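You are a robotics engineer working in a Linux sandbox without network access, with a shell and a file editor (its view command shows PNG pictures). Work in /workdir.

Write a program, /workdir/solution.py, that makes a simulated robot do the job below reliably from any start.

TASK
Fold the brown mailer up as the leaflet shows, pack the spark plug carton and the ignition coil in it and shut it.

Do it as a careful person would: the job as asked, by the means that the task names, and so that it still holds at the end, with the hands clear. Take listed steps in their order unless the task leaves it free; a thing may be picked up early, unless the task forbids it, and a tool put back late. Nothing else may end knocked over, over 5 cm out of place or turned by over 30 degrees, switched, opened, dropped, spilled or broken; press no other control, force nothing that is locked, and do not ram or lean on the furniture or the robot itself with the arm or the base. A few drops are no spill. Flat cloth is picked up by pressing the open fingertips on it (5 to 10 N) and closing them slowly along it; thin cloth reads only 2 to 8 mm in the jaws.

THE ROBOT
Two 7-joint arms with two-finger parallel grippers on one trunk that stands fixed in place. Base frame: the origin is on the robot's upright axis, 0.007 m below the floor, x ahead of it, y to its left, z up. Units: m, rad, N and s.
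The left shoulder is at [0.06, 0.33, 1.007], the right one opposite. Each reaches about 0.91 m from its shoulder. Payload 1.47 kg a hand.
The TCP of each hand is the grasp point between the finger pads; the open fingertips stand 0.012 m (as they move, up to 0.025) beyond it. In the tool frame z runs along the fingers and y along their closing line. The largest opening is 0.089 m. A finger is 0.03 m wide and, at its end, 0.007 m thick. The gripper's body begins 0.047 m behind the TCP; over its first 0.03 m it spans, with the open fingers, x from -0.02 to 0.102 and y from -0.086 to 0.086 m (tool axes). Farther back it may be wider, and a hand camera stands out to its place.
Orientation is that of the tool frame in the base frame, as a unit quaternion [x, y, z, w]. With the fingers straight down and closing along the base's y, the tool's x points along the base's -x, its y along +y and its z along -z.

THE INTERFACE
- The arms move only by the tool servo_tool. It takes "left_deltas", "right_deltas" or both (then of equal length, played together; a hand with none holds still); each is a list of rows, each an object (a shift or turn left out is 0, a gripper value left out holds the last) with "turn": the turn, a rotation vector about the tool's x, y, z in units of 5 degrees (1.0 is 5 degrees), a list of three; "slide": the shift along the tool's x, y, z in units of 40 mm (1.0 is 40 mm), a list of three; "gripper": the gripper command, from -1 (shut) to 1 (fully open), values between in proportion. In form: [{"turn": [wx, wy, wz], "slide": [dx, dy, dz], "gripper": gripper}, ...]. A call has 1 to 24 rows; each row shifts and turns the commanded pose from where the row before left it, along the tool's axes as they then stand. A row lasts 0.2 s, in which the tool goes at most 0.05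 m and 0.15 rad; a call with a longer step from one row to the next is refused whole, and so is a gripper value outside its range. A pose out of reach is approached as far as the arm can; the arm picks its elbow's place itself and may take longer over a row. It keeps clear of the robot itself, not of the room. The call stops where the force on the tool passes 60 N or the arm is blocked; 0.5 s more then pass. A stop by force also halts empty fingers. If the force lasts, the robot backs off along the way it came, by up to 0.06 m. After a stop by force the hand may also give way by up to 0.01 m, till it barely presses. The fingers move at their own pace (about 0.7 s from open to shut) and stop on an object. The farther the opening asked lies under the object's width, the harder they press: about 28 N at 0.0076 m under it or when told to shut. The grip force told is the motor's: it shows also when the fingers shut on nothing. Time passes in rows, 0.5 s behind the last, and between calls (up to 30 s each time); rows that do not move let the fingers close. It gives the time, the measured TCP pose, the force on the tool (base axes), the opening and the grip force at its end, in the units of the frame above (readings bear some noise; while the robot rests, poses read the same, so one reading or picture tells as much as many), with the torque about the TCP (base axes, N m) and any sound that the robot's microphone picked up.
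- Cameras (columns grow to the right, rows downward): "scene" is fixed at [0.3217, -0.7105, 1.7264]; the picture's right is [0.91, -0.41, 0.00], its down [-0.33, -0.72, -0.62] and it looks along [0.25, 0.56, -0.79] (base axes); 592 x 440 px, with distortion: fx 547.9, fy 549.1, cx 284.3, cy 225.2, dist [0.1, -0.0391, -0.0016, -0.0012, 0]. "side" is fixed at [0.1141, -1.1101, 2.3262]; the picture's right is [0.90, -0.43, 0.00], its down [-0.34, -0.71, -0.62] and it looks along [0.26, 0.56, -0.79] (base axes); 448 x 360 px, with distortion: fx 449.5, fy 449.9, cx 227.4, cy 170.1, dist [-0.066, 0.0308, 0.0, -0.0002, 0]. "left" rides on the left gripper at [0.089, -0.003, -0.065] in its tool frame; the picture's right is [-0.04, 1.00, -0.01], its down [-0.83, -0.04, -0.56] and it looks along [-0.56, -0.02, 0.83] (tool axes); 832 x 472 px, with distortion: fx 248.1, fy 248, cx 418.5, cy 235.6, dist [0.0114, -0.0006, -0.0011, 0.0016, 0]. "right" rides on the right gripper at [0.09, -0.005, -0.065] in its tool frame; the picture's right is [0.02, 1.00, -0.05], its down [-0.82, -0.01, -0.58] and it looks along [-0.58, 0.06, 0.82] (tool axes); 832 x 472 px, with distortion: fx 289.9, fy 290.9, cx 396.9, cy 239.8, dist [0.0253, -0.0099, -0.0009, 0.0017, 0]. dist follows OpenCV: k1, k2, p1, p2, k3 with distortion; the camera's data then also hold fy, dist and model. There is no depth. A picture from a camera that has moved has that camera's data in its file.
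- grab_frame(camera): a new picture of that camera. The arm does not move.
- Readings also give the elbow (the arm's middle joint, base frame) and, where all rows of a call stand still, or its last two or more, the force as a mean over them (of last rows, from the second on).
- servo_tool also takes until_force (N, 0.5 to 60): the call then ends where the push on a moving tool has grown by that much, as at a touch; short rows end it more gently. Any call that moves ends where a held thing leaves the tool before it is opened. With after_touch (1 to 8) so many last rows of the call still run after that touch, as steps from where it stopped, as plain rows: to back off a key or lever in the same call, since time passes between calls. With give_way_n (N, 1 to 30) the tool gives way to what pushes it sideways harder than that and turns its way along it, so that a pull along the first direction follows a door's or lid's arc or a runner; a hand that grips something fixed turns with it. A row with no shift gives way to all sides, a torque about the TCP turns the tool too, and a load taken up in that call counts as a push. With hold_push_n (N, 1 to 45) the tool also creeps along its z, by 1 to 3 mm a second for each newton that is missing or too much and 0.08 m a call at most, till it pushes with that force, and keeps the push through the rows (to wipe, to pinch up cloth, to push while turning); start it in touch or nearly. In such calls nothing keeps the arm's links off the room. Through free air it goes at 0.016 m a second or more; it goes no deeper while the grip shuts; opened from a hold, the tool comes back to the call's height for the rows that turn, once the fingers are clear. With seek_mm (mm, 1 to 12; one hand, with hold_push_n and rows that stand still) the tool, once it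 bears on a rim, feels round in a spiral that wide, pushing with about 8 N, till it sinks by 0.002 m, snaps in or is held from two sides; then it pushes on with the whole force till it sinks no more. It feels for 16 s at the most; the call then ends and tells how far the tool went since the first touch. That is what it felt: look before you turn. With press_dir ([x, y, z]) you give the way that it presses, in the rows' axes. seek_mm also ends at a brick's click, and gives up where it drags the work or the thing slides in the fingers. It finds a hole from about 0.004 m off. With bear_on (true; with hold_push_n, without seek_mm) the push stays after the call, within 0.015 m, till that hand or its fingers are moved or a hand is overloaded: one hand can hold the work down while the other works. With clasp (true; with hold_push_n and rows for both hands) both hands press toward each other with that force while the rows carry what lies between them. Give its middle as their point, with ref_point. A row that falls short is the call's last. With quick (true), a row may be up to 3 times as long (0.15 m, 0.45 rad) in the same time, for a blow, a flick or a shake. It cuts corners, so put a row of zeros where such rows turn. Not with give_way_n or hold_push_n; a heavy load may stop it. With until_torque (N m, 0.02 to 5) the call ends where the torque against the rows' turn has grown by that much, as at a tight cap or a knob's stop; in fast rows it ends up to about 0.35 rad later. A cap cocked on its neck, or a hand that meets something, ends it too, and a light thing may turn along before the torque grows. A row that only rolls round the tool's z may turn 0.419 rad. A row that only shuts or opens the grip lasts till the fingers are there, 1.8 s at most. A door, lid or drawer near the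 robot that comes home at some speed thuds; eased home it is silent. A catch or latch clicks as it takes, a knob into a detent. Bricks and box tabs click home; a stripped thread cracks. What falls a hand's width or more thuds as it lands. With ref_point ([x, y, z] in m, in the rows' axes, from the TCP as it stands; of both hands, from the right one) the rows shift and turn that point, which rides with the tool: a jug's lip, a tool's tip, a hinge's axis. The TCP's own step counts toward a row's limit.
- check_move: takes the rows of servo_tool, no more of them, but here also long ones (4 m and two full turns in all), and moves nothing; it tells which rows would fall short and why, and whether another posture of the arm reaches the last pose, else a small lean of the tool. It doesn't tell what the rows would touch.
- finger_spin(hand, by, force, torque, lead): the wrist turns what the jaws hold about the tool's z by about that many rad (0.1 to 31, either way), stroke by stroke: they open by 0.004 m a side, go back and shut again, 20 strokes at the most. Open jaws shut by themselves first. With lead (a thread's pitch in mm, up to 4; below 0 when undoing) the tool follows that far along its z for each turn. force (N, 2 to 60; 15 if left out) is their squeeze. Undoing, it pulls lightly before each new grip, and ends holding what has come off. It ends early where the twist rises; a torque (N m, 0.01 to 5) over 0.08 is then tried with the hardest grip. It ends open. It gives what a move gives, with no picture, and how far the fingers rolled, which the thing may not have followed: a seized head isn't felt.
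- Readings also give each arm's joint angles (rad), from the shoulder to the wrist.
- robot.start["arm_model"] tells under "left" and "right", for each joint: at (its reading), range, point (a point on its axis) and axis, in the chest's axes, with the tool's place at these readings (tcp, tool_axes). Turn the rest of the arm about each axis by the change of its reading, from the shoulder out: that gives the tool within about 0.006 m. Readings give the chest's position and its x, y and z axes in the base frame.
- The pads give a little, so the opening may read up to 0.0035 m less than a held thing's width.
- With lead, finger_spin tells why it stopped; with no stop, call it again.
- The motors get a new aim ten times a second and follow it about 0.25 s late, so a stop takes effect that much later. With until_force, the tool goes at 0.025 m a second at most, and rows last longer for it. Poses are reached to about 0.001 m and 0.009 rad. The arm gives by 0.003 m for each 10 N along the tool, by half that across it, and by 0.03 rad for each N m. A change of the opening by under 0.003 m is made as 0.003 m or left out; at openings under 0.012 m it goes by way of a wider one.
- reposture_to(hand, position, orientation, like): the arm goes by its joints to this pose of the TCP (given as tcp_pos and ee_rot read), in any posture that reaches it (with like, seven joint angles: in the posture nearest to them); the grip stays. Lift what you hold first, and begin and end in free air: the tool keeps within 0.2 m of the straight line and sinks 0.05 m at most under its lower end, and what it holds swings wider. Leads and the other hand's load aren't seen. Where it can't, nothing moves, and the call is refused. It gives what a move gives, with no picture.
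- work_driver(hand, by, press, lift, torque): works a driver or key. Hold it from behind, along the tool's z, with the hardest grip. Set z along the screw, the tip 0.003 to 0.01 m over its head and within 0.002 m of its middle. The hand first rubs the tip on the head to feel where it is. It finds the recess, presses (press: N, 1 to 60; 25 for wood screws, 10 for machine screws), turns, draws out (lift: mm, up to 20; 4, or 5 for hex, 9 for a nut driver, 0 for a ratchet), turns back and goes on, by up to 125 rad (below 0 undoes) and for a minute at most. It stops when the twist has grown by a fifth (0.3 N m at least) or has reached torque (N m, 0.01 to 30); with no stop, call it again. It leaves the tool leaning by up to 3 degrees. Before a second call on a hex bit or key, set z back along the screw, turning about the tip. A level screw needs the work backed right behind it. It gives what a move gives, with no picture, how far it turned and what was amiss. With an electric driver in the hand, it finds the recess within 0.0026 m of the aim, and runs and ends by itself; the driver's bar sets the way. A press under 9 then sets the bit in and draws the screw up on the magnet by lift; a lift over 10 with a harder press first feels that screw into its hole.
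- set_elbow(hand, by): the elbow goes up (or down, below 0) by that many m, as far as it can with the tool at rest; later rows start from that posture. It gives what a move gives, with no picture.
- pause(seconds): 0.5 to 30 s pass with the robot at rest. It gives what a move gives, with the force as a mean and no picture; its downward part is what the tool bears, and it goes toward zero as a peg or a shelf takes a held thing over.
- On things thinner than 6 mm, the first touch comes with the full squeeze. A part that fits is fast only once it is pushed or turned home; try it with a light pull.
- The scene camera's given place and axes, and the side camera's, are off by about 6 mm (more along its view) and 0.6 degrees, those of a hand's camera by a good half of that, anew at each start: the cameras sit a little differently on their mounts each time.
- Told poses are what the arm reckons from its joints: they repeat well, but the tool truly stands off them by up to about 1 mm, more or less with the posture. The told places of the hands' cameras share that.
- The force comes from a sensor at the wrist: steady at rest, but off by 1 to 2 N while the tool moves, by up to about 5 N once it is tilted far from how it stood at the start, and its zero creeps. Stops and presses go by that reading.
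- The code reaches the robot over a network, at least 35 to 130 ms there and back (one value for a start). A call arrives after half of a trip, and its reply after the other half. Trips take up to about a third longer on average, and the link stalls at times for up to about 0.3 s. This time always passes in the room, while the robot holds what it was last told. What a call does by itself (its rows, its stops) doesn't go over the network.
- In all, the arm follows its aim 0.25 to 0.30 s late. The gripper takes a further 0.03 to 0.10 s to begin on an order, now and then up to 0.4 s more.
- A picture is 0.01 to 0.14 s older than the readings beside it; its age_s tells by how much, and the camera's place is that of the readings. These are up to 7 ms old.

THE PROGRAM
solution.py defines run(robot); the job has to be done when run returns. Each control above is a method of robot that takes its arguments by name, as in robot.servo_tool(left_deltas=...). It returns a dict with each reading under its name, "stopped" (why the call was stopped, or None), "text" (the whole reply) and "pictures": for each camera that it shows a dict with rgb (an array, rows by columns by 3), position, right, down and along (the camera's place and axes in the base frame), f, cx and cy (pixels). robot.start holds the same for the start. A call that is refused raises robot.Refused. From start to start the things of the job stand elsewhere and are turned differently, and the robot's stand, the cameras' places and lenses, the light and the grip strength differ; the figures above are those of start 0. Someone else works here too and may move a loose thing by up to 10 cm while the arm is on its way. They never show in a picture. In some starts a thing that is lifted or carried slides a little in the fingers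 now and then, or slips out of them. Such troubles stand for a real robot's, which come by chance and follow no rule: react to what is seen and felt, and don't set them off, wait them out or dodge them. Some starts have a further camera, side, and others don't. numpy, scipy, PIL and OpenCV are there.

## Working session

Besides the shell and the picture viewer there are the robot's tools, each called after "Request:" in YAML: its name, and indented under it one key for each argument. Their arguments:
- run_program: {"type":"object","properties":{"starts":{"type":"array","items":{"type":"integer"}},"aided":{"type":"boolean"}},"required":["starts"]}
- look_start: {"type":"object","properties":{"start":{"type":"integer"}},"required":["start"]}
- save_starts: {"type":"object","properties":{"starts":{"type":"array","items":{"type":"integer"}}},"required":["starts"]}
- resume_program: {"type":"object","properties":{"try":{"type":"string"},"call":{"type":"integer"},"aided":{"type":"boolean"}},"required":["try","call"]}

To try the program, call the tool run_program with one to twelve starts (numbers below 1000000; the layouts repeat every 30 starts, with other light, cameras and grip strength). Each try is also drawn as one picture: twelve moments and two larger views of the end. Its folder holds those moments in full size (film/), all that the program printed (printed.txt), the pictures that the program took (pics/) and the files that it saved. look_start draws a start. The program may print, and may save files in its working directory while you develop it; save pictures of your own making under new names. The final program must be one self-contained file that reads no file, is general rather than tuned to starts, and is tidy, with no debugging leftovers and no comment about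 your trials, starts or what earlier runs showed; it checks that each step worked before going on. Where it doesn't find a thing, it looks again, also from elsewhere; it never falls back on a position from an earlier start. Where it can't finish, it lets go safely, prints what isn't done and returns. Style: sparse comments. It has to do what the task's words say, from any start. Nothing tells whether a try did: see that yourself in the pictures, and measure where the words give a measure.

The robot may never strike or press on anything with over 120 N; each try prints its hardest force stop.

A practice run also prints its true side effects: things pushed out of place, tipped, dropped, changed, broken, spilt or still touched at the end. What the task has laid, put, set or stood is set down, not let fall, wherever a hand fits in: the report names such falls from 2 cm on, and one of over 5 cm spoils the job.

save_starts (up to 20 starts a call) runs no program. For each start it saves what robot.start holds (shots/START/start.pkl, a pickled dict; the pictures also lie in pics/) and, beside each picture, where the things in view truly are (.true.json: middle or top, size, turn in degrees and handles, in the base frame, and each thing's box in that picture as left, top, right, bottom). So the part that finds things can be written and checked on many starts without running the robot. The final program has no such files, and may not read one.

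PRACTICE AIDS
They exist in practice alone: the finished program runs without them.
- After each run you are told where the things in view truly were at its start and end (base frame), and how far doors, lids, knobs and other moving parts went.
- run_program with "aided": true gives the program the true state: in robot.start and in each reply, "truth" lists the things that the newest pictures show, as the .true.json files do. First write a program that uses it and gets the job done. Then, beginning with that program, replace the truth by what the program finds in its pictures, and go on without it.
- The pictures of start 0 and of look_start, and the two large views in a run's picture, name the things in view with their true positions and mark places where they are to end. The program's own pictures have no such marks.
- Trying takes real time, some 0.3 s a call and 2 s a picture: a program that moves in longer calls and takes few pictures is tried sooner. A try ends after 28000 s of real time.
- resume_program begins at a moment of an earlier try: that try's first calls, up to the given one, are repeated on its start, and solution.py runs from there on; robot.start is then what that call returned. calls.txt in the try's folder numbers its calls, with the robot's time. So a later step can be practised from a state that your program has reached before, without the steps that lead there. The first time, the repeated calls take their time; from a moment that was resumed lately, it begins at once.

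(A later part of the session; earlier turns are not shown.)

```bash
cd /workdir && cat dev/m2_bench.py dev/m4_run.py dev/dbg.py
```

```text
class Bench:
    """Finds the things on the table and moves them about."""

    def __init__(self, robot):
        self.hands = Hands(robot)
        self.mounts = {s: np.zeros(6) for s in NAME}
        self.tints, self.spans = dict.fromkeys(NAME), dict.fromkeys(NAME, .73)
        self.mailer, self.loose = Mailer(), set()
        self.items, self.packed, self.table = {}, {}, None

    def at(self, s, *args, **options):
        return self.box.pose(s, *args, **options)

    def upright(self):
        return self.mailer['back'] > 45

    def views(self):
        hands = [self.hands.measured(s) for s in NAME]
        pictures = {s: self.hands.robot.grab_frame(camera=NAME[s])['pictures'][NAME[s]] for s in NAME}
        views = [View(pictures[s], self.mounts[s], self.tints[s], self.spans[s], hands) for s in NAME]
        self.tints = {s: view.tint for s, view in zip(NAME, views)}
        record(self, 'views', None)  #DBG
        return views

    def tour(self, shift=0):
        views = []
        for az, x, y in ((240, 540, 150), (190, 570, 190), (90, 530, 150), (0, 560, 150)):
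            for s in NAME:
                self.hands.swing(s, np.r_[x, shift - s * y, 990 + 50 * self.upright(), s * (az - 90), 0, 0, 0])
            views += self.views()
        return views

    def survey(self, attempt):
        mailer = self.mailer
        views = self.tour(30 * attempt)
        mailer.update(x=550., y=0., z=742., yaw=0.)
        mailer.search(views[4:], 420, range(-270, 90, 5), 6)
        mailer.fit(views, dict(x=30, y=30, yaw=10, z=30), self.mounts.values(), (24, 14, 8, 4, 3))
        if not self.is_seen(views, 100, .04):
            raise Trouble('no flat mailer is to be seen')
        self.box = mailer.frame()
        self.learn_colour(views)
        self.table = Table(views, mailer)
        self.items = self.table.find_items(views, mailer)
        self.mind_wall()
        mailer['z'] = np.mean([self.feel_table(s) for s in NAME])
        mailer.fit(views, dict(x=30, y=30, yaw=10), self.mounts.values())
        self.table = Table(views, mailer)
        self.items = self.table.find_items(views, mailer)

    def learn_colour(self, views):
        card = self.box.point(np.mgrid[-70:71:10, -100:251:10, 2:3].reshape(3, -1).T)
        for s in NAME:
            own = views[s == LEFT::2]
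            level = np.nanmedian([sample(view.warmth, view.project(card)) for view in own])
            if level > .5:
                self.spans[s] *= level
                for view in own:
                    view.warmth /= level

    def mind_wall(self):
        self.hands.room = lambda points: self.table.length / 2 + self.table.across(points)
        self.hands.free_height = self.mailer['z'] + 125

    def free_spot(self, s, near, taken, clear):
        table = self.table
        ends, front = table.inside(table.GRID)
        reach = np.linalg.norm(table.GRID - SHOULDER[s], axis=-1)
        short = np.max([clear - table.distance_from(taken), 110 - ends, 70 - front, 140 - table.room, reach - 660, 300 - reach], 0)
        cost = 50 * np.maximum(short, 0) + np.linalg.norm(table.GRID - table.site.point([s * near[0], near[1], 0])[:2], axis=-1)
        return table.GRID.reshape(-1, 2)[cost.argmin()]

    def feel_table(self, s):
        hands = self.hands
        taken = np.any([self.table.under(thing, 0) for thing in (self.mailer, *self.items.values())], 0)
        spot = self.free_spot(s, (230, 90), taken, 40)
        at = lambda z: np.r_[spot, self.mailer['z'] + z, 0, 0, 0, 0]
        hands.swing(s, at(150))
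        hands.go(s, at(70))
        view = self.views()[s == LEFT]
        if sample(view.bare, view.project(at(0)[:3] + [[-15, 0, 0], [15, 0, 0]])).min() < .5:
            raise Trouble('something lies where the table was to be felt')
        hands.go(s, at(14))
        missed = hands.go(s, at(-14), speed=10, until_force=3)
        z = hands.measured(s)[2] + .3 * hands.read(s, 'wrist_force')[2]
        log('table', z, 'seen', self.mailer['z'])  #DBG
        hands.go(s, at(180))
        if missed:
            raise Trouble('the table top was not felt')
        return z

    def is_seen(self, views, least, share):
        good, wrong = self.mailer.agreement(views)
        return good >= least and wrong <= 8 + share * good

    def look(self, *panels):
        """Brings the mailer's place and these panels' angles up to date, and tells how far it has moved."""
        mailer, views = self.mailer, self.views()
        before, self.seen, fits = dict(mailer), views, []
        for searching in (False, True):
            for tipped in (False, True)[:1 + (8 < before['back'] < 45 or 'back' in panels)]:
                mailer.update(before, tipped=tipped, back=min(before['back'], 25) if tipped else before['back'])
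                if searching:
                    mailer.search(views, 140, range(-48, 49, 4))
                mailer.fit(views, dict.fromkeys(self.loose & {'back'}, 6) | dict(x=10, y=10, yaw=5), reaches=(14, 8, 5))
                for panel in panels:
                    mailer.measure(views, panel)
                mailer.fit(views, dict.fromkeys(self.loose, 3) | dict(x=5, y=5, yaw=3), reaches=(4, 3))
                fits.append((np.dot(mailer.agreement(views), (1, -2)) - 15 * searching, len(fits), dict(mailer)))
            mailer.update(max(fits)[2])
            if self.is_seen(views, 30 - 22 * searching, .05 + .2 * searching):
                mailer['yaw'] = wrap(mailer['yaw'] + 90) - 90
                self.box = mailer.frame()
                return np.hypot(mailer['x'] - before['x'], mailer['y'] - before['y']) + 2 * abs(wrap(mailer['yaw'] - before['yaw']))
        mailer.update(before)
        raise Trouble('the mailer is not seen where it should be')

    def inspect(self, *panels):
        self.park()
        self.hands.move({s: [self.at(s, (145, -25, 255), 0, (28, 0))] for s in NAME})
        self.look(*panels)

    def confirm(self, within=12):
        if self.look() > within:
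            raise Trouble('the mailer has moved')

    def parked(self, s, az=0):
        return self.at(s, (240, -10, 150), az, (10, 0))

    def park(self, worker=None, az=180):
        for s in NAME:
            self.hands.swing(s, self.parked(s, az * (s == worker)))

    def stand_back(self):
        site = self.table.site
        for s in NAME:
            self.hands.swing(s, site.pose(s, (290, np.clip(550 - site.origin[0], 40, 200), 200), 0, (18, 0)))

    def work_place(self, overhang):
        """The front wall is lifted where it overhangs the table's edge; the rest is done farther in."""
        table, edge = self.table, self.table.site.origin
        ahead = lambda x, y: -table.across(table.site.point([x, y, 0]), 1)
        if overhang:
            depth = ahead(48, -110.6) - min(np.clip(edge[0] - 409, 31, 66), edge[0] - STAND - 38)
        else:
            depth = max(np.clip(550 - edge[0], 76, 260), ahead(90, -56) + 17, ahead(-90, -56) + 17)
        return np.r_[edge[:2] + depth * spin(table.frame.yaw)[:, 1], table.site.yaw]

    def find_items(self):
        for shift in (0, 60, -60):
            self.stand_back()
            self.items = self.table.find_items(self.tour(shift), self.mailer)
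            if set(self.items) | set(self.packed) == set(SIZES):
                break
        self.stand_back()

    def strain(self, s, pose):
        """How much a pose lacks in reach, or in room toward the table's ends."""
        parts = pose[:3] + [[0, 0, -WRIST], [89, 0, -90], [0, 86, -80], [0, -86, -80]] @ axes(pose).T
        reach = np.linalg.norm(parts[0, :2] - SHOULDER[s])
        inward = pose[4:6] @ unit(SHOULDER[s] - pose[:2])
        twist = abs(pose[3] - bearing(pose[:2] - SHOULDER[s]))
        lacks = [reach - 690, 290 - reach, 3 * (inward - 12), 3 * (twist - 145), -70 - s * self.table.rightward(pose)]
        return np.maximum(np.r_[lacks, [105, 45, 15, 15] - self.table.inside(parts)[0]], 0).sum()

    def grip_pose(self, s, centre, az, lean, gap):
        outward = bearing(centre - SHOULDER[s])
        z = self.mailer['z'] + 6.5 + 15 * abs(sin(lean[0])) + gap / 2 * abs(sin(lean[1]))
        return np.r_[centre, z, outward + wrap(az - outward), spin(az) @ lean, gap]

    def crowding(self, pose):
        """How many points of the mailer are in the way of a hand that comes to this pose."""
        x, y, z = ((self.mailer.placed(self.mailer.slab, self.mailer.rim) - pose[:3]) @ axes(pose)).T
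        fingers = (abs(x) < 24) & (abs(y) < np.interp(-z, (30, 56), (58, 80))) & (z < 0)
        return np.sum(fingers | (abs(x - 28) < 100) & (abs(y) < 75) & (z < -62))

    def choose_grip(self, item):
        """The hand, the turn against the item, the lean, and the pose that they give."""
        options = [(s, by, (along, across)) for s in NAME for by in (0, 180) for along in range(-30, 31, 10) for across in (-12, 0, 12)]
        options = [(s, by, lean, self.grip_pose(s, item.place()[:2], item['yaw'] + by, lean, 50)) for s, by, lean in options]
        return min(options, key=lambda o: self.strain(o[0], o[3]) + 20 * self.crowding(o[3]) ** .5
                   + .1 * abs(o[2][0] - 10) + abs(o[2][1]) + 4 * (o[2] != (10, 0)))

    def find(self, name):
        if name not in self.items:
            self.find_items()
        if name not in self.items:
            raise Trouble(f'the {name} is not to be seen')
        return self.items[name]

    def step_aside(self, s, distance):
        pose = self.hands.pose[s]
        x, y, z = self.box.local(pose[:3])
        if self.upright() and s * x < distance:
            self.hands.go(s, np.r_[self.box.point([s * distance, y, z]), pose[3:]], speed=150)

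    def pick(self, name):
        hands, item = self.hands, self.find(name)
        del self.items[name]
        s, turned_by, lean, _ = self.choose_grip(item)
        at = lambda z, gap: self.grip_pose(s, item.place()[:2], item['yaw'] + turned_by, lean, gap) + [0, 0, z, 0, 0, 0, 0]
        x = s * self.box.local(item.frame().origin)[0]
        hands.swing(s, at(150, OPEN) + np.r_[spin(self.box.yaw)[:, 0] * s * max(265 - x, 0) * self.upright(), 0, 0, 0, 0, 0])
        hands.go(s, at(140, OPEN))
        views = self.views()
        hands.go(s, at(55, OPEN))
        views += self.views()
        item.fit(views, dict(x=10, y=10, yaw=10, length=5, width=4, height=2))
        good, wrong = item.agreement(views)
        log('item', name, np.array(list(item.values())), good, wrong, s, lean)  #DBG
        if good < 25 or wrong > .4 * good:
            raise Trouble(f'the {name} has moved')
        width = item['width'] + 14 * (name == 'coil')
        wide = min(width + 26, OPEN)
        hands.go(s, at(32, wide))
        if not hands.go(s, at(0, wide), until_force=6):
            raise Trouble(f'the fingers came down on the {name}')
        for gap in np.arange(width + 3, 12, -3.1):
            hands.go(s, np.r_[hands.pose[s][:6], gap], settle=1)
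            if hands.read(s, 'grip_force') > 6:
                break
        else:
            raise Trouble(f'the {name} is not between the fingers')
        log('grip', gap, hands.measured(s)[6], hands.read(s, 'grip_force'))  #DBG
        hands.carrying = True
        hands.go(s, hands.raised(s, 36), speed=80)
        self.step_aside(s, 265)
        return s, item, lean

    def set_down(self, s, pose):
        hands = self.hands
        for _ in range(3):
            hands.go(s, pose - [0, 0, 2, 0, 0, 0, 0], speed=20, until_force=4)
            if hands.pose[s][2] < pose[2] + 4 or hands.read(s, 'wrist_force')[2] > 3:
                break
        hands.carrying = False
        hands.go(s, hands.pose[s] + [0, 0, 0, 0, 0, 0, 13], settle=2)
        hands.go(s, hands.raised(s, 75), speed=100)

    def move_aside(self, name, taken):
        s, item, lean = self.pick(name)
        self.put_aside(s, name, item, lean, taken)

    def put_aside(self, s, name, item, lean, taken):
        hands = self.hands
        taken = np.any([taken] + [self.table.under(other, 20) for other in self.items.values()], 0)
        spot = self.free_spot(s, (340, 150), taken, 75)
        at = lambda az, lean: self.grip_pose(s, spot, az, lean, hands.pose[s][6])
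        az = min(range(0, 360, 15), key=lambda az: self.strain(s, at(az, lean)) + self.strain(s, at(az, (10, 0)))
                 + .02 * abs(at(az, lean)[3] - hands.pose[s][3]))
        pose = np.r_[spot, hands.pose[s][2], at(az, lean)[3:]]
        if hands.awkwardness(s, hands.read(s, 'joint angles'), np.linspace(hands.pose[s], pose, 15)) > 30:
            hands.go(s, hands.raised(s, 60), speed=120)
            hands.swing(s, pose + [0, 0, 60, 0, 0, 0, 0])
        hands.go(s, pose, pose - [0, 0, 24, 0, 0, 0, 0], speed=120)
        self.set_down(s, hands.raised(s, -12))
        hands.go(s, hands.raised(s, 100))
        item.update(x=spot[0] * 1., y=spot[1] * 1., yaw=az * 1.)
        self.items[name] = item
        self.stand_back()

    def swept(self, plan):
        """The part of the table that the pushes and the folding need."""
        table, ghost = self.table, Mailer(z=0)
        taken = np.zeros(table.GRID.shape[:2], np.uint8)
        areas = [(place, strip(-x, x, y, y)) for x, y in ((275, 45), (205, 60), (170, 125), (140, 500))
                 for place in np.linspace(self.work_place(True), self.work_place(False), 6)[-1 if x > 205 else 0:]]
        for _, push, places in plan:
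            for place in places:
                ghost.update(x=place[0], y=place[1], yaw=place[2])
                taken |= ghost.covers(table.cells, taken.shape)
                areas.append((place, push.tip + turned(np.array(strip(-25, 25, *[push.gap / 2 + 15] * 2)), push.heading)))
        for place, corners in areas:
            cv2.fillConvexPoly(taken, np.int32(table.cells(carried(place, corners))), 1)
        return taken > 0

    def push(self, s, push, count):
        hands, mailer = self.hands, self.mailer

        def way():
            places = push.places(mailer.place()[None])[0, :count]
            tips = carried(places, push.tip)
            az = places[:, 2] + push.heading
            az -= 180 * round((az.mean() - bearing(tips.mean(0) - SHOULDER[s])) / 180)
            poses = [np.r_[tip, mailer['z'] - 1.3, a, 0, 0, push.gap] for tip, a in zip(tips, az)]
            return [poses[0] - np.r_[7 * spin(places[0, 2] + push.heading)[:, 0], 0, 0, 0, 0, 0]] + poses

        above = lambda z: way()[0] + [0, 0, z, 0, 0, 0, 0]
        hands.swing(s, above(135))
        hands.go(s, above(50))
        if self.look() < 8:
            hands.go(s, above(9))
            hands.go(s, *way(), until_force=14)
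            mailer.update(zip(('x', 'y', 'yaw'), push.places(mailer.place()[None])[0, count - 1]))
        hands.go(s, hands.raised(s, 100))

    def place_blank(self):
        goal = self.work_place(True)
        for done in range(20):
            self.stand_back()
            self.look()
            gone = [name for name, item in self.items.items() if np.dot(item.agreement(self.seen), (1, -1)) < -5]
            if gone or done == 0 and len(self.items) < len(SIZES):
                self.find_items()
                self.look()
            there = misplacement(self.mailer.place(), goal) < 1
            plan = [] if there else plan_pushes(self.mailer.place(), goal, self.table, self.mailer['back'] < 3)
            log('plan', [(s, p.point.tolist(), np.round(w[-1]).tolist()) for s, p, w in plan[:1]], len(plan))  #DBG
            taken = self.swept(plan)
            in_way = [name for name, item in self.items.items() if (self.table.under(item, 14) & taken).any()]
            if in_way:
                self.move_aside(in_way[0], taken | self.table.under(self.mailer, 0))
            elif there:
                return
            elif plan:
                self.push(*plan[0][:2], len(plan[0][2]))
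            else:
                break
        raise Trouble('the flat mailer could not be brought to the table\'s edge')


def run(robot):
    job = Job(robot)
    stages = list(job.stages())
    for k, (name, stage) in enumerate(stages):
        if not job.persist(name, stage):
            print('Not done:', ', '.join(name for name, _ in stages[k:]))
            return
    print('The mailer is folded, packed and shut.')


import pickle, traceback
LOG, TR, REC = open('log.txt', 'w'), open('trace.txt', 'w'), open('looks.pkl', 'wb')
JOB = []
def log(*a):
    print(*[np.round(x, 1).tolist() if isinstance(x, (np.ndarray, float, np.number)) else x for x in a], file=LOG); LOG.flush()
def trace(h, ways, options):
    r = h.reply
    ex = [l for l in r['text'].split('\n') if not l.startswith(('clock', 'left_', 'right_', 'chest', 'stops so', 'left joints', 'right joints'))]
    ex = [l for l in ex if 'force on the tool changed' not in l and 'hardest press' not in l and ('left the tool' not in l or h.carrying)]
    if ex: log('  !', r['clock'], ex)
    b = JOB[0].box if JOB and getattr(JOB[0], 'box', None) else Frame([0, 0, 0], 0)
    f = lambda v, n=0: ' '.join('%.*f' % (n, x) for x in v)
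    for s in ways:
        m = h.measured(s)
        print(h.robot.n, '%.1f' % r['clock'], NAME[s][0], 'tip', f(b.local(m[:3]), 1), '| err', f((m - h.pose[s])[:3] @ turn([0, 0, b.yaw]), 1), f((m - h.pose[s])[3:6]), '| F', f(h.read(s, 'wrist_force') @ turn([0, 0, b.yaw]), 1),
              '| w %.1f' % m[6], '| q', f(h.read(s, 'joint angles'), 1), '| el %.2f' % h.read(s, 'elbow')[1], 'STOP' if r['stopped'] else '', 'R' * (options == 'R'), file=TR)
    TR.flush()
TRUE = {'front': 'front wall', 'back': 'back wall', 'lid': 'lid', 'tuck': 'tuck flap'}
for _s in NAME:
    for _k, _n in (('front ear',) * 2, ('back ear',) * 2, ('outer', 'outer wall'), ('top', 'wall top'), ('inner', 'inner wall'), ('wing', 'lid wing')):
        TRUE[_k, _s] = NAME[_s] + ' ' + _n
short = lambda n: ''.join(w[0] for w in n.split())
class Counter:
    def __init__(self, robot, n=0): self.r = robot; self.n = n; self.pics = 0; self.start = robot.start; self.Refused = robot.Refused; self.T = {}; self.fresh = {}; self.note(robot.start)
    def note(self, r):
        if r.get('truth'):
            new = {t['name'].replace('brown mailer ', ''): t for t in r['truth']}
            self.T.update(new); self.fresh.update(new)
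    def __getattr__(self, k):
        def f(**a):
            self.n += 1; self.pics += k == 'grab_frame'
            r = getattr(self.r, k)(**a)
            if k == 'grab_frame': self.note(r)
            else: self.fresh = {}
            return r
        return f
SAID = {}
def truth(job, tag='', cams=('scene',)):
    r = job.hands.robot
    if not r.T or not hasattr(job, 'box'): return
    for c in cams: r.grab_frame(camera=c)
    A = {short(n): t['now'] for n, t in r.fresh.items() if t.get('now') is not None and abs(t['now'] - SAID.get(short(n), 0)) > 2}
    SAID.update(A); m = r.T['brown mailer']
    log('  ', tag, r.n, 'off', job.box.local(np.array(m['centre']) * 1000) - [0, 0, 1.2], wrap(m['yaw'] - job.box.yaw), m.get('tilt') or '', ' '.join('%s=%.0f' % kv for kv in sorted(A.items())))
def state(job):
    return dict(spans={s: float(t) for s, t in job.spans.items()}, tints={s: t and float(t) for s, t in job.tints.items()}, hands=[job.hands.measured(s).tolist() for s in NAME], mailer=dict(job.mailer), loose=set(job.loose), mounts={s: m.tolist() for s, m in job.mounts.items()}, items={n: dict(i) for n, i in job.items.items()}, packed=dict(job.packed),
                table=(job.table.frame.origin.tolist(), job.table.frame.yaw, job.table.length, job.table.depth) if job.table else None)
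def record(job, kind, before, **more):
    r = job.hands.robot
    pickle.dump(dict(kind=kind, call=r.n, pics=r.pics, before=before, after=state(job), truth=dict(r.T), fresh=list(r.fresh), **more), REC); REC.flush()
_look = Bench.look
def look(self, *panels):
    before = state(self); r = self.hands.robot
    try:
        moved = _look(self, *panels)
    except Trouble:
        log('LOOKFAIL', r.n); raise
    finally:
        record(self, 'look', before, by=traceback.extract_stack()[-2].name, panels=panels)
    if r.T: truth(self, 'look %.0f %d/%d' % (moved, *self.mailer.agreement(self.seen)), ())
    elif moved > 12 or self.mailer.agreement(self.seen)[1] > 8: log('seen', r.n, 'moved', moved, '%d/%d' % self.mailer.agreement(self.seen))
    for p in panels:
        t = r.fresh[TRUE[p]]['now'] if TRUE[p] in r.fresh else None
        log('   measure', short(TRUE[p]), '%.0f' % self.mailer[p] + ('' if t is None else '/%.0f' % t))
        if LENIENT: self.mailer[p] = before['mailer'][p] if t is None else t
    return moved
Bench.look = look
def restore(job, st):
    job.mailer.update(st['mailer']); job.loose = st['loose']; job.tints = st.get('tints', job.tints); job.spans = st.get('spans', job.spans); job.packed = st['packed']; job.box = job.mailer.frame()
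    for s in NAME: job.mounts[s][:] = st['mounts'][s]; job.hands.pose[s][6] *= job.hands.pose[s][6] > 3
    job.items = {n: Item(**v) for n, v in st['items'].items()}
    t = job.table = Table.__new__(Table); t.frame = Frame(*st['table'][:2]); t.length, t.depth = st['table'][2:]; t.site = t.choose_site()
    t.room = np.float32(np.maximum(450 - t.inside(t.GRID)[1], 0))
    job.mind_wall()
_init, _stages = Job.__init__, Job.stages
def init(self, robot):
    if RESUMES: h = Hands(robot); RESUME.update(min(RESUMES, key=lambda r: abs(np.array(r['after']['hands'])[:, :3] - [h.measured(s)[:3] for s in NAME]).sum()))
    _init(self, Counter(robot, RESUME['call'] if RESUME else 0)); JOB.append(self)
    if RESUME: restore(self, RESUME['after'])
def stages(job):
    def logged(k, name, stage, attempt):
        log('STAGE', '%d%s' % (k, "'" * attempt), name, 'call', job.hands.robot.n, 't', job.hands.reply['clock']); record(job, 'stage', None, k=k)
        try: stage(attempt)
        except Exception as e:
            log('FAILED', job.hands.robot.n, traceback.format_exc()[-600:] if not isinstance(e, Trouble) else e); truth(job, 'failed', ('scene',)); raise
        if k == len(full) - 1: log('DONE', job.hands.reply['clock'])
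    full = list(_stages(job))
    return [(name, partial(logged, k, name, stage)) for k, (name, stage) in enumerate(full) if (RESUME['k'] if RESUME else 0) <= k < (UNTIL if UNTIL > 0 else RESUME['k'] - UNTIL)]
Job.__init__, Job.stages = init, stages
```

```bash
cd /workdir && head -c 29000 dev/m3_fold.py
```

```text
class Job(Bench):
    """The folding. Places are in the mailer's frame, for the right hand; s mirrors them."""

    GOOD = {'front': (76, 110), 'back': (76, 110), 'front ear': (66, 110), 'back ear': (66, 110),
            'outer': (84, 100), 'tuck': (28, 75), 'wing': (80, 115)}

    def stands(self, *panels):
        limits = [self.GOOD.get(panel) or self.GOOD[panel[0]] for panel in panels]
        return all(low <= self.mailer[panel] <= high for panel, (low, high) in zip(panels, limits))

    def expect(self, *panels):
        self.inspect(*panels)
        if not self.stands(*panels):
            raise Trouble('the fold stands at ' + ' and '.join(f'{self.mailer[panel]:.0f}' for panel in panels) + ' degrees')

    def nearer_hand(self):
        return RIGHT if self.mailer['y'] < 30 else LEFT

    def folded(self, panel, angle):
        self.mailer[panel] = angle
        self.loose.add(panel)

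    def hold(self, s, x, y, lean, above=10, gap=0):
        hands = self.hands
        at = lambda z: self.at(s, (x, y, z), 0, lean, gap, 14)
        hands.go(s, at(85))
        self.confirm()
        hands.go(s, at(above))
        hands.go(s, at(-8), speed=15, until_force=6)
        hands.bear(s, 25)
        self.confirm()

    def hold_flap(self, s):
        self.hold(s, 185, 5, (12, 0), gap=64)

    def let_go(self, s):
        self.hands.go(s, self.hands.raised(s, 145))

    def under_front(self, s, hinge, angle, x):
        radius = hinge + 110.6
        lean = float(np.clip(25 - (angle - 20) / 2, 0, 25))
        y = hinge - radius * cos(angle) - 1.2 * sin(angle) + 14 * sin(lean)
        return self.at(s, (x, y, radius * sin(angle) - 14 * cos(lean)), 90, (0, -lean), 0, 15)

    def reach_under_front(self, s, x):
        pose = self.under_front(s, 0, 0, x)
        shift = lambda y, z: pose + np.r_[spin(self.box.yaw) @ [0, y], z, 0, 0, 0, 0]
        self.hands.go(s, shift(-14, 110), shift(-14, 32))
        if not self.hands.go(s, shift(-12, 9), shift(3, 0), until_force=10):
            raise Trouble('the finger did not get under the front wall')

    def crease_back(self, attempt, s=RIGHT):
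        """Lifting the base against the back wall leaves the lid standing off the table, where a finger gets under it."""
        hands = self.hands
        if 'back' in self.loose:
            self.resume(attempt, 'back')
        self.place_blank()
        self.park(s, 90)
        self.hold(-s, 40, 78, (18, 4), 35)
        self.reach_under_front(s, 55)
        self.folded('back', 21)
        hands.go(s, *[self.under_front(s, 56.2, a, 55) for a in steps(0, 60, 8)], settle=3 + 10 * attempt)
        hands.go(s, *[self.under_front(s, 56.2, a, 55) for a in steps(60, 15, 15)],
                 self.at(s, (55, -140, 60), 90, (0, -25), 0, 15), self.parked(s, 90))
        self.let_go(-s)
        self.inspect('back')
        if self.mailer['back'] < 14:
            raise Trouble('the lid has sprung back flat')

    def on_front(self, s, angle):
        return self.at(s, (40, -56.2 - 40 * cos(angle) - sin(angle), 1 + 40 * sin(angle) - cos(angle)), 90, corner=15)

    def fold_front(self, attempt, s=RIGHT):
        hands, top = self.hands, 156 + 3 * attempt
        self.resume(attempt, 'front')
        if self.stands('front'):
            return
        if self.mailer['front'] < 10 and misplacement(self.mailer.place(), self.work_place(True)) > 1.3:
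            self.place_blank()
        self.park(s, 90)
        self.hold(-s, 45, 14, (14, 0), 35)
        self.reach_under_front(s, 40)
        hands.go(s, *[self.under_front(s, -56.2, a, 40) for a in steps(0, 90, 10)], *[self.on_front(s, a) for a in steps(90, top, 10)])
        hands.wait(10 + 8 * attempt)
        truth(self, 'front over')  #DBG
        hands.go(s, *[self.on_front(s, a) for a in steps(top, 80, 15)],
                 self.at(s, (40, -100, 50), 90), self.at(s, (40, -100, 90), 90), self.parked(s, 90))
        self.let_go(-s)
        self.folded('front', 87)
        for side in NAME:
            self.folded(('front ear', side), -13)
        self.expect('front')

    def on_back(self, s, angle, x, radius, off, az, lean):
        along, normal = np.array([0, cos(angle), sin(angle)]), np.array([0, sin(angle), -cos(angle)])
        return self.box.against(s, [x, 56.2, 1.2] + radius * along + off * normal, normal, az, lean)

    def under_tuck(self, s, angle, out=0):
        x, lean = np.interp(angle, (22, 70), (68, 58)), np.interp(angle, (22, 70, 98, 120), (-14, 0, 0, 8))
        return self.on_back(s, angle, x + out, 185 + out / 5, 12, 180, (48, lean))

    def fold_back(self, attempt, s=RIGHT):
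        hands = self.hands
        self.resume(attempt, 'back', 'lid')
        if self.stands('back'):
            return
        if self.upright():
            self.bring_in(0, overhang=True)
        self.park(s)
        self.hold(-s, 45, 14, (14, 0), 35)
        low = max(self.mailer['back'] - 3, 14)
        hands.go(s, self.under_tuck(s, low, 90) + [0, 0, max(110 - 2 * low, 0), 0, 0, 0, 0], self.under_tuck(s, low, 57))
        hands.go(s, self.under_tuck(s, low), *[self.under_tuck(s, a) for a in steps(low, 92, 8)], speed=120, settle=3)
        truth(self, 'b92', ('scene', NAME[s]))  #DBG
        low = max(low, 32)
        hands.go(s, *[self.under_tuck(s, a) for a in steps(92, low, 12)])
        self.folded('back', low + 5)
        self.let_go(-s)
        self.hold_flap(-s)
        hands.go(s, *[self.under_tuck(s, a, -np.interp(a, (32, 55, 100), (0, 9, 16))) for a in steps(low, 120, 8)], speed=150)
        truth(self, 'b120', ('scene', NAME[s]))  #DBG
        if np.linalg.norm(hands.read(s, 'wrist_force')) > 8.5:
            raise Trouble('the tuck flap has caught on the finger')
        hands.go(s, self.on_back(s, 135, 42, 150, 2, 180, (35, 0)), self.on_back(s, 135, 40, 100, 1, 90, (5, 5)),
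                 self.on_back(s, 135, 40, 45, 1, 90, (0, 5)))
        hands.go(s, self.on_back(s, 157, 40, 36, 1, 90, (0, 5)), speed=40)
        hands.wait(10 + 8 * attempt)
        truth(self, 'back over')  #DBG
        hands.go(s, self.on_back(s, 120, 40, 40, 1, 90, (0, 5)), self.at(s, (60, 125, 50), 90, (15, 0)), speed=80)
        hands.go(s, self.at(s, (220, 125, 110), 90, (15, 0)), self.parked(s, 90))
        self.let_go(-s)
        self.folded('back', 90)
        self.folded('lid', 2)
        for side in NAME:
            self.folded(('back ear', side), -20)
        self.expect('back')

    def on_front_wall(self, s, z, gap):
        return self.at(s, (45, -56.2, z), 0, (8, 0), gap)

    def pinch(self, s, low=28):
        hands = self.hands
        hands.go(s, self.at(s, (170, -70, 130), 0, (8, 0), 44), self.on_front_wall(s, 90, 44))
        self.confirm()
        hands.go(s, self.on_front_wall(s, 70, 44), self.on_front_wall(s, low, 44), self.on_front_wall(s, low, 0), speed=120, settle=3)
        if not 1 < hands.measured(s)[6] < 6:
            raise Trouble('the front wall is not between the fingers')
        self.mailer['front'] = 90
        self.confirm(20)

    def unpinch(self, s):
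        hands = self.hands
        hands.go(s, np.r_[hands.pose[s][:6], 30], settle=1)
        hands.go(s, self.on_front_wall(s, 80, 30), self.at(s, (170, -70, 130), 0, (8, 0), 30))

    def resume(self, attempt, *panels):
        if attempt:
            self.look(*panels)
            self.inspect(*panels)

    def bring_in(self, attempt, *panels, aside=0, overhang=False):
        self.resume(attempt, *panels)
        goal = self.work_place(overhang)
        goal[:2] = carried(goal, (aside, 0))
        for _ in range(3):
            if misplacement(self.mailer.place(), goal) < .9:
                return
            s = self.nearer_hand()
            self.pinch(s, 37)
            self.mailer.update(zip(('x', 'y', 'yaw'), goal))
            self.box = self.mailer.frame()
            self.hands.go(s, self.on_front_wall(s, 38, 0), speed=60)
            self.unpinch(s)
            self.inspect()
        raise Trouble('the mailer does not stay in its place')

    def on_ear(self, s, end, angle, z=37):
        radius = np.interp(angle, (65, 95, 140), (42, 32, 38))
        off = 2 + 6.5 * abs(cos(angle))
        x = 86.7 + radius * cos(angle) + off * sin(angle)
        y = end * (56.2 - radius * sin(angle) + off * cos(angle))
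        swing = np.interp(angle, (40, 130), (0, 22 if end > 0 else 0))
        lean = np.interp(angle, (40, 130), (56, 50))
        return self.at(s, (x, y, z), 180 - swing, (lean * cos(swing), -lean * sin(swing)), 0, 15)

    def push_ear(self, attempt, s, end):
        hands = self.hands
        at = lambda x, y, z: self.at(s, (x, end * y, z), 180, (56, 0), 0, 15)
        hands.go(s, at(170, 0, 90), at(170, 105, 70), at(120, 105, 37), at(122, 64, 37))
        hands.go(s, *[self.on_ear(s, end, a) for a in steps(0, 154, 12)], speed=60)
        hands.wait(4 + 6 * attempt)
        truth(self, 'ear over', (NAME[s],))  #DBG
        hands.go(s, self.on_ear(s, end, 125, 42), self.on_ear(s, end, 110, 80), at(120, 0, 90), speed=100)

    def fold_ears(self, attempt, s):
        ears = {1: ('back ear', s), -1: ('front ear', s)}
        self.bring_in(attempt, *ears.values())
        self.park(s)
        self.pinch(-s)
        for end, ear in ears.items():
            if not self.stands(ear):
                self.push_ear(attempt, s, end)
                self.folded(ear, 84)
                self.confirm()
        self.unpinch(-s)
        self.expect(*ears.values())

    def rolled(self, s, angle, pivot):
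        x, z = np.array([pivot, 0]) + spin(-angle) @ [45 - pivot, 28]
        return self.at(s, (x, -56.2, z), 0, (8 + angle, 0))

    def under_side(self, s, angle):
        lean = np.interp(angle, (30, 90), (50, 25))
        off = np.interp(angle, (20, 60), (9, 4))
        return self.at(s, (89.5 + 102 * cos(angle) + off * sin(angle), -15, 1.2 + 102 * sin(angle) - off * cos(angle)),
                       180, (lean, 0), 0, 15)

    def raise_side(self, s):
        """One hand tips the mailer by its front wall, so that the other gets under the side wall."""
        hands = self.hands
        pivot = 90 if self.mailer['outer', -s] > 45 else 204
        roll = bearing([pivot + 204, 50])
        beside = lambda z: self.at(s, (225, -15, z), 180, (50, 0), 0, 15)
        hands.move({-s: [self.rolled(-s, roll, pivot)], s: [beside(90), beside(28)]}, settle=2)
        hands.go(s, self.under_side(s, 20))
        hands.go(-s, self.rolled(-s, 0, pivot), speed=60)
        hands.go(s, *[self.under_side(s, a) for a in steps(20, 100, 10)], speed=100, settle=3)
        truth(self, 'side up', ('scene', NAME[s]))  #DBG
        hands.go(s, *[self.over_side(s, a) for a in steps(20, 115, 10)], speed=80)

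    def raise_side_again(self, s):
        """Stands up a side wall that is rolled over already, but has sprung open."""
        behind = lambda angle, radius: self.at(s, (89.5 + radius * cos(angle), -12, 1.2 + radius * sin(angle)), 180,
                                               (np.interp(angle, (50, 90), (55, 25)), 0), 0, -6)
        low = self.mailer['outer', s] - 12
        self.hands.go(s, behind(low, 130), behind(low, 58))
        self.hands.go(s, *[behind(a, 58) for a in steps(low, 91, 8)], self.at(s, (76, -12, 54), 180, (25, 0), 0, -15),
                      self.over_side(s, 115), speed=50)
        truth(self, 'side up', ('scene', NAME[s]))  #DBG

    def inner_wall(self, angle, radius):
        """A point on the inner wall's face, and its normal, when it is bent over by this angle."""
        top = min(.75 * angle, 90)
        normal = np.array([cos(angle), 0, sin(angle)])
        hinge = np.array([89.5 - 6 * sin(top), 0, 55.6 + 6 * cos(top)])
        return hinge + radius * np.array([-sin(angle), 0, cos(angle)]) + 1.2 * normal, normal

    def over_side(self, s, angle):
        point, normal = self.inner_wall(angle, np.interp(angle, (40, 105), (27, 13)))
        return self.box.against(s, point - [0, 12, 0], normal, 180, (np.interp(angle, (20, 80), (35, 60)), 0))

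    def lock_side(self, s):
        """One hand backs the outer wall while the other sweeps the inner wall down until its tabs click."""
        hands = self.hands
        inside = lambda x, z: self.at(-s, (-x, -1, z), 0, (28, 0), 0, -15)
        sweep = lambda angle: inside(*self.inner_wall(angle, 33)[0][::2])
        beside = lambda x, z, corner: self.at(s, (x, -1, z), 180, (55, 0), 0, 15 * corner)
        hands.go(-s, *[self.on_front_wall(-s, z, 30) for z in (28, 28, 80)], inside(20, 95), inside(48, 80), sweep(112))
        hands.go(s, beside(85, 62, -1), beside(112, 58, -1), beside(97, 46, 1), beside(91, 44, 1), speed=100)
        hands.clicks = 0
        hands.go(-s, *[sweep(a) for a in steps(112, 160, 10)], speed=50)
        for extra in (0, 2, 4):
            if extra:
                hands.go(s, beside(97, 46, 1), beside(91, 44, 1), speed=100)
            hands.go(-s, inside(76, 22), inside(84, 27), inside(93 + extra, 30), speed=25, settle=2)
            hands.go(-s, inside(84, 27), inside(84, 27), inside(84, 11.5), speed=25, settle=2)
            truth(self, 'dragged', (NAME[s],))  #DBG
            hands.go(s, beside(96, 46, 1), beside(112, 58, -1))
            if hands.clicks >= 2 or not self.press_top(s, 17 + 2 * extra) or hands.clicks >= 2:
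                break
        hands.go(-s, inside(75, 25), inside(60, 110), self.at(-s, (120, -30, 130), 0, (20, 0)))

    def press_top(self, s, force):
        """Presses a side wall's top down, and tells whether it was there."""
        at = lambda x, z: self.at(s, (x, -1, z), 180, (73, 0), 0, -15)
        self.hands.go(s, at(102, 66), at(82, 65))
        missed = self.hands.go(s, at(76, 36), speed=12, until_force=force)
        truth(self, 'pressed', (NAME[s],))  #DBG
        self.hands.go(s, at(82, 67), at(112, 62))
        return not missed

    def fold_side(self, attempt, s):
        hands, wall = self.hands, ('outer', s)
        hands.clicks *= attempt > 0
        self.bring_in(attempt, wall)
        if hands.clicks and self.stands(wall):
            return
        self.park(s)
        self.pinch(-s)
        if self.mailer[wall] < 25:
            for end in (1, -1) if attempt else ():
                self.push_ear(attempt, s, end)
            self.raise_side(s)
        else:
            self.raise_side_again(s)
        self.lock_side(s)
        for name in ('outer', 'top', 'inner', 'front ear', 'back ear'):
            self.mailer[name, s] = 90
            self.loose.discard((name, s))
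        self.expect(wall)
        if not hands.clicks:
            raise Trouble('the tabs have not clicked home')

    def holds(self, name):
        """Whether the last pictures show the item in the mailer; notes on which side it lies."""
        floor = np.mgrid[-72:73:3, -48:49:3, 16:17].reshape(3, -1).T
        floor = floor[floor[:, 0] * self.packed['carton'] < -5] if name == 'coil' else floor
        points = self.box.point(floor)
        warmth = np.array([sample(view.warmth, view.project(points)) for view in self.seen])
        hidden = np.array([self.mailer.hides(view.camera()[0], points) for view in self.seen])
        shown = (warmth < .7 if name == 'coil' else warmth > 1.47) & ~hidden
        log('holds', name, shown.sum(1))  #DBG
        if shown.sum() > 90:
            self.packed[name] = RIGHT if (shown @ floor[:, 0]).sum() > 0 else LEFT
        return name in self.packed

    def load(self, name):
        hands = self.hands
        self.stand_back()
        s, item, lean = self.pick(name)
        if lean != (10, 0):
            self.put_aside(s, name, item, lean, self.table.under(self.mailer, 90))
            s, item, lean = self.pick(name)
        gap, height = hands.pose[s][6], hands.pose[s][2] - self.mailer['z']
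        hands.go(s, self.at(s, (260, -20, height), 215, (-8, -6), gap), self.at(s, (200, -20, height), 240, (-5, -9), gap), speed=150)
        self.confirm(25)
        x = -27 * s * self.packed['carton'] if self.packed else 30
        at = lambda y, z: self.at(s, (x, y, z), 270, (0, -10), gap)
        hands.go(s, *[self.at(s, (x, -20, z), 265, (0, -10), gap) for x, z in ((160, height), (135, 76))], at(-10, 76), at(0, 70), speed=120)
        hands.go(s, at(0, 30), until_force=5)
        self.set_down(s, at(min(53 - item['length'] / 2, 8), height - 33.6))
        hands.go(s, self.at(s, (110, -20, 95), 265, (0, -10), hands.pose[s][6]), self.parked(s, 180))

    def pack(self, attempt, name):
        self.bring_in(attempt)
        if attempt and self.holds(name):
            return
        item = self.find(name)
        if self.crowding(self.choose_grip(item)[3]):
            self.inspect()
            self.bring_in(0, aside=-70 * np.sign(self.box.local(item.frame().origin)[0]))
        self.load(name)
        self.inspect()
        if not self.holds(name):
            raise Trouble(f'the {name} is not seen in the mailer')

    def through_wing(self, s, out, gap):
        return self.at(s, (69 + out * sin(70), 58, 108 + out * cos(70)), 180, (70, 0), gap)

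    def on_tuck(self, s, angle, x):
        y, z = np.array([57, 165.3]) + spin(angle) @ [3.5, 38]
        return self.at(s, (x, y + 25, z - 2.3), 0, (15, 0), 44, 15)

    def fold_tuck(self, attempt):
        """The tuck flap is only creased lightly: its spring against the front wall is what keeps the lid shut."""
        hands = self.hands
        over = lambda *tip: self.at(s, tip, 0, (15, 0), 44)
        self.bring_in(attempt, 'tuck')
        if self.stands('tuck'):
            return
        s = self.nearer_hand()
        self.park(-s)
        hands.go(-s, self.at(-s, (200, 58, 160), 180, (60, 0), 40), self.through_wing(-s, 75, 40))
        self.confirm()
        hands.go(-s, self.through_wing(-s, 0, 40), self.through_wing(-s, 0, 0), settle=3)
        hands.go(s, over(150, 10, 245), over(20, 100, 240), self.on_tuck(s, -20, 0))
        hands.go(s, *[self.on_tuck(s, a, 0) for a in steps(-20, 100 + 5 * attempt, 15)], speed=50)
        hands.go(s, over(0, 55, 230), over(170, 0, 220))
        hands.go(-s, *[self.through_wing(-s, out, 16) for out in (0, 0, 80)], self.parked(-s, 180))
        self.folded('tuck', 42)
        self.expect('tuck')

    def on_wing(self, s, angle):
        off = 2 + 6.5 * abs(cos(angle))
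        return self.at(s, (80 + 35 * cos(angle) + off * sin(angle), 57 - 35 * sin(angle) + off * cos(angle), 103), 180,
                       (np.interp(angle, (20, 120), (45, 62)), 0), 0, 15)

    def fold_wing(self, attempt, s):
        hands, top = self.hands, 170 + 3 * attempt
        at = lambda x, y: self.at(s, (x, y, 103), 180, (45, 0), 0, 15)
        self.bring_in(attempt, ('wing', s))
        if self.stands(('wing', s)):
            return
        self.park(s)
        self.pinch(-s, 37)
        hands.go(s, at(142, 50), at(138, 80), at(116, 80))
        hands.go(s, *[self.on_wing(s, a) for a in steps(0, top, 12)], speed=60)
        hands.wait(6 + 8 * attempt)
        truth(self, 'wing over', ('scene', NAME[s]))  #DBG
        hands.go(s, *[self.on_wing(s, a) for a in steps(top, 80, 20)], at(140, 10), speed=100)
        self.folded(('wing', s), 91)
        self.unpinch(-s)
        hands.go(s, self.parked(s, 180))
        self.expect(('wing', s))

    def astride(self, s, lid, tuck, slack=0):
        """One fingertip on the lid and the other on the tuck flap, when they stand at these angles."""
        lean = np.interp(lid, (45, 64), (0, 12))
        front = [0, 109.7] + spin(tuck) @ [3.5, np.interp(lid, (10, 50, 72), (36, 32, 22))]
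        span = (3.5 - front[0]) / cos(lid - lean) + slack
        y, z = np.array([56.2, 55.6]) + spin(lid) @ front + spin(lean) @ [span / 2, -2.3]
        return self.at(s, (62, y, z), 0, (20, -lean), span - 4.6, 15)

    def on_lid(self, s, angle):
        y, z = np.array([56.2, 55.6]) + spin(angle) @ [3.5, 62] - spin(12) @ [32.3, 2.3]
        return self.at(s, (62, y, z), 0, (20, -12), 60, 15)

    def is_shut(self):
        """Just over a shut lid, a camera sees the table beyond the mailer's far end."""
        over = lambda s: self.box.point([(-80 * s, y, 75) for y in range(-30, 51, 4)])
        return any(np.mean(sample(view.bare, view.project(over(s))) > .5) > .85 for s, view in zip(NAME, self.seen))

    def shut_lid(self, attempt):
        hands = self.hands
        self.resume(attempt, 'lid')
        if self.mailer['lid'] > 25:
            if self.is_shut():
                return
            raise Trouble('the lid stands ajar')
        self.bring_in(0)
        s = self.nearer_hand()
        pin = lambda *tip: self.at(-s, tip, 270, (0, -6), 50, -15)
        over = lambda *tip: self.at(s, tip, 0, (20, 0), 44)
        self.park(-s)
        hands.go(-s, self.at(-s, (170, -70, 130), 200, (8, 0), 40), pin(110, -65, 110), pin(48, -52, 90))
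        self.confirm()
        hands.go(-s, pin(48, -52, 66))
        if hands.go(-s, pin(48, -52, 46), speed=15, until_force=5):
            raise Trouble('the front wall was not felt')
        hands.bear(-s, 32)
        self.confirm()
        hands.go(s, over(170, 40, 230), over(55, 100, 240), self.on_tuck(s, -20, 62))
        hands.go(s, *[self.on_tuck(s, a, 62) for a in steps(-20, 80, 15)], self.astride(s, 8, 95, 8),
                 *[self.astride(s, a, min(117, 180 - a)) for a in steps(6, 72, 6)], speed=40)
        truth(self, 'lid 72', ('scene', NAME[-s]))  #DBG
        hands.go(s, self.on_lid(s, 79), speed=30)
        hands.go(-s, pin(48, -58, 85), pin(110, -75, 110), self.at(-s, (170, -70, 130), 200, (8, 0), 40))
        hands.go(s, *[self.on_lid(s, a) for a in steps(79, 100, 6)], speed=20, settle=10)
        self.let_go(s)
        self.mailer.update(lid=91, tuck=88)
        self.loose.clear()
        self.inspect('lid')
        if not self.is_shut():
            raise Trouble('the lid does not stay shut')

    def retreat(self):
        """Lets go of whatever is held and draws the hands back."""
        hands = self.hands
        for s in NAME:
            if hands.carrying and hands.read(s, 'grip_force') > 3 and hands.measured(s)[6] > 12:
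                self.set_down(s, hands.raised(s, self.mailer['z'] + 8 - hands.pose[s][2]))
        hands.carrying = False
        for s in sorted(NAME, key=lambda s: -hands.pose[s][2]):
            if self.table and hands.pose[s][2] < self.mailer['z'] + 220:
                gap = hands.measured(s)[6]
                hands.go(s, np.r_[hands.pose[s][:6], min(gap + 12, OPEN)], settle=2)
                hands.go(s, hands.pose[s] - np.r_[90 * axes(hands.pose[s])[:, 2], 0, 0, 0, 0], speed=80)
                hands.go(s, hands.raised(s, max(self.mailer['z'] + 150 - hands.pose[s][2], 0)))
                self.step_aside(s, 200)
        if self.table:
            self.stand_back()

    def persist(self, name, stage):
        for attempt in range(5):
            try:
                stage(attempt)
                return True
            except (Trouble, self.hands.robot.Refused) as trouble:
                print(f'{name}: {trouble}')
            try:
                self.retreat()
            except (Trouble, self.hands.robot.Refused) as trouble:
                print(f'drawing back: {trouble}')
                log('RETREAT', trouble)  #DBG
        return False

    def stages(self):
        yield 'find the mailer', self.survey
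        yield 'crease the back wall', self.crease_back
        yield 'fold the front wall', self.fold_front
        yield 'fold the back wall', self.fold_back
        for s in (RIGHT, LEFT):
            yield f'fold the {NAME[s]} ears', partial(self.fold_ears, s=s)
        for s in (LEFT, RIGHT):
            yield f'fold the {NAME[s]} side wall', partial(self.fold_side, s=s)
        for name in ('carton', 'coil'):
            yield f'pack the {name}', partial(self.pack, name=name)
        yield 'fold the tuck flap', self.fold_tuck
        for s in (RIGHT, LEFT):
            yield f'fold the {NAME[s]} wing', partial(self.fold_wing, s=s)
        yield 'shut the lid', self.shut_lid
```

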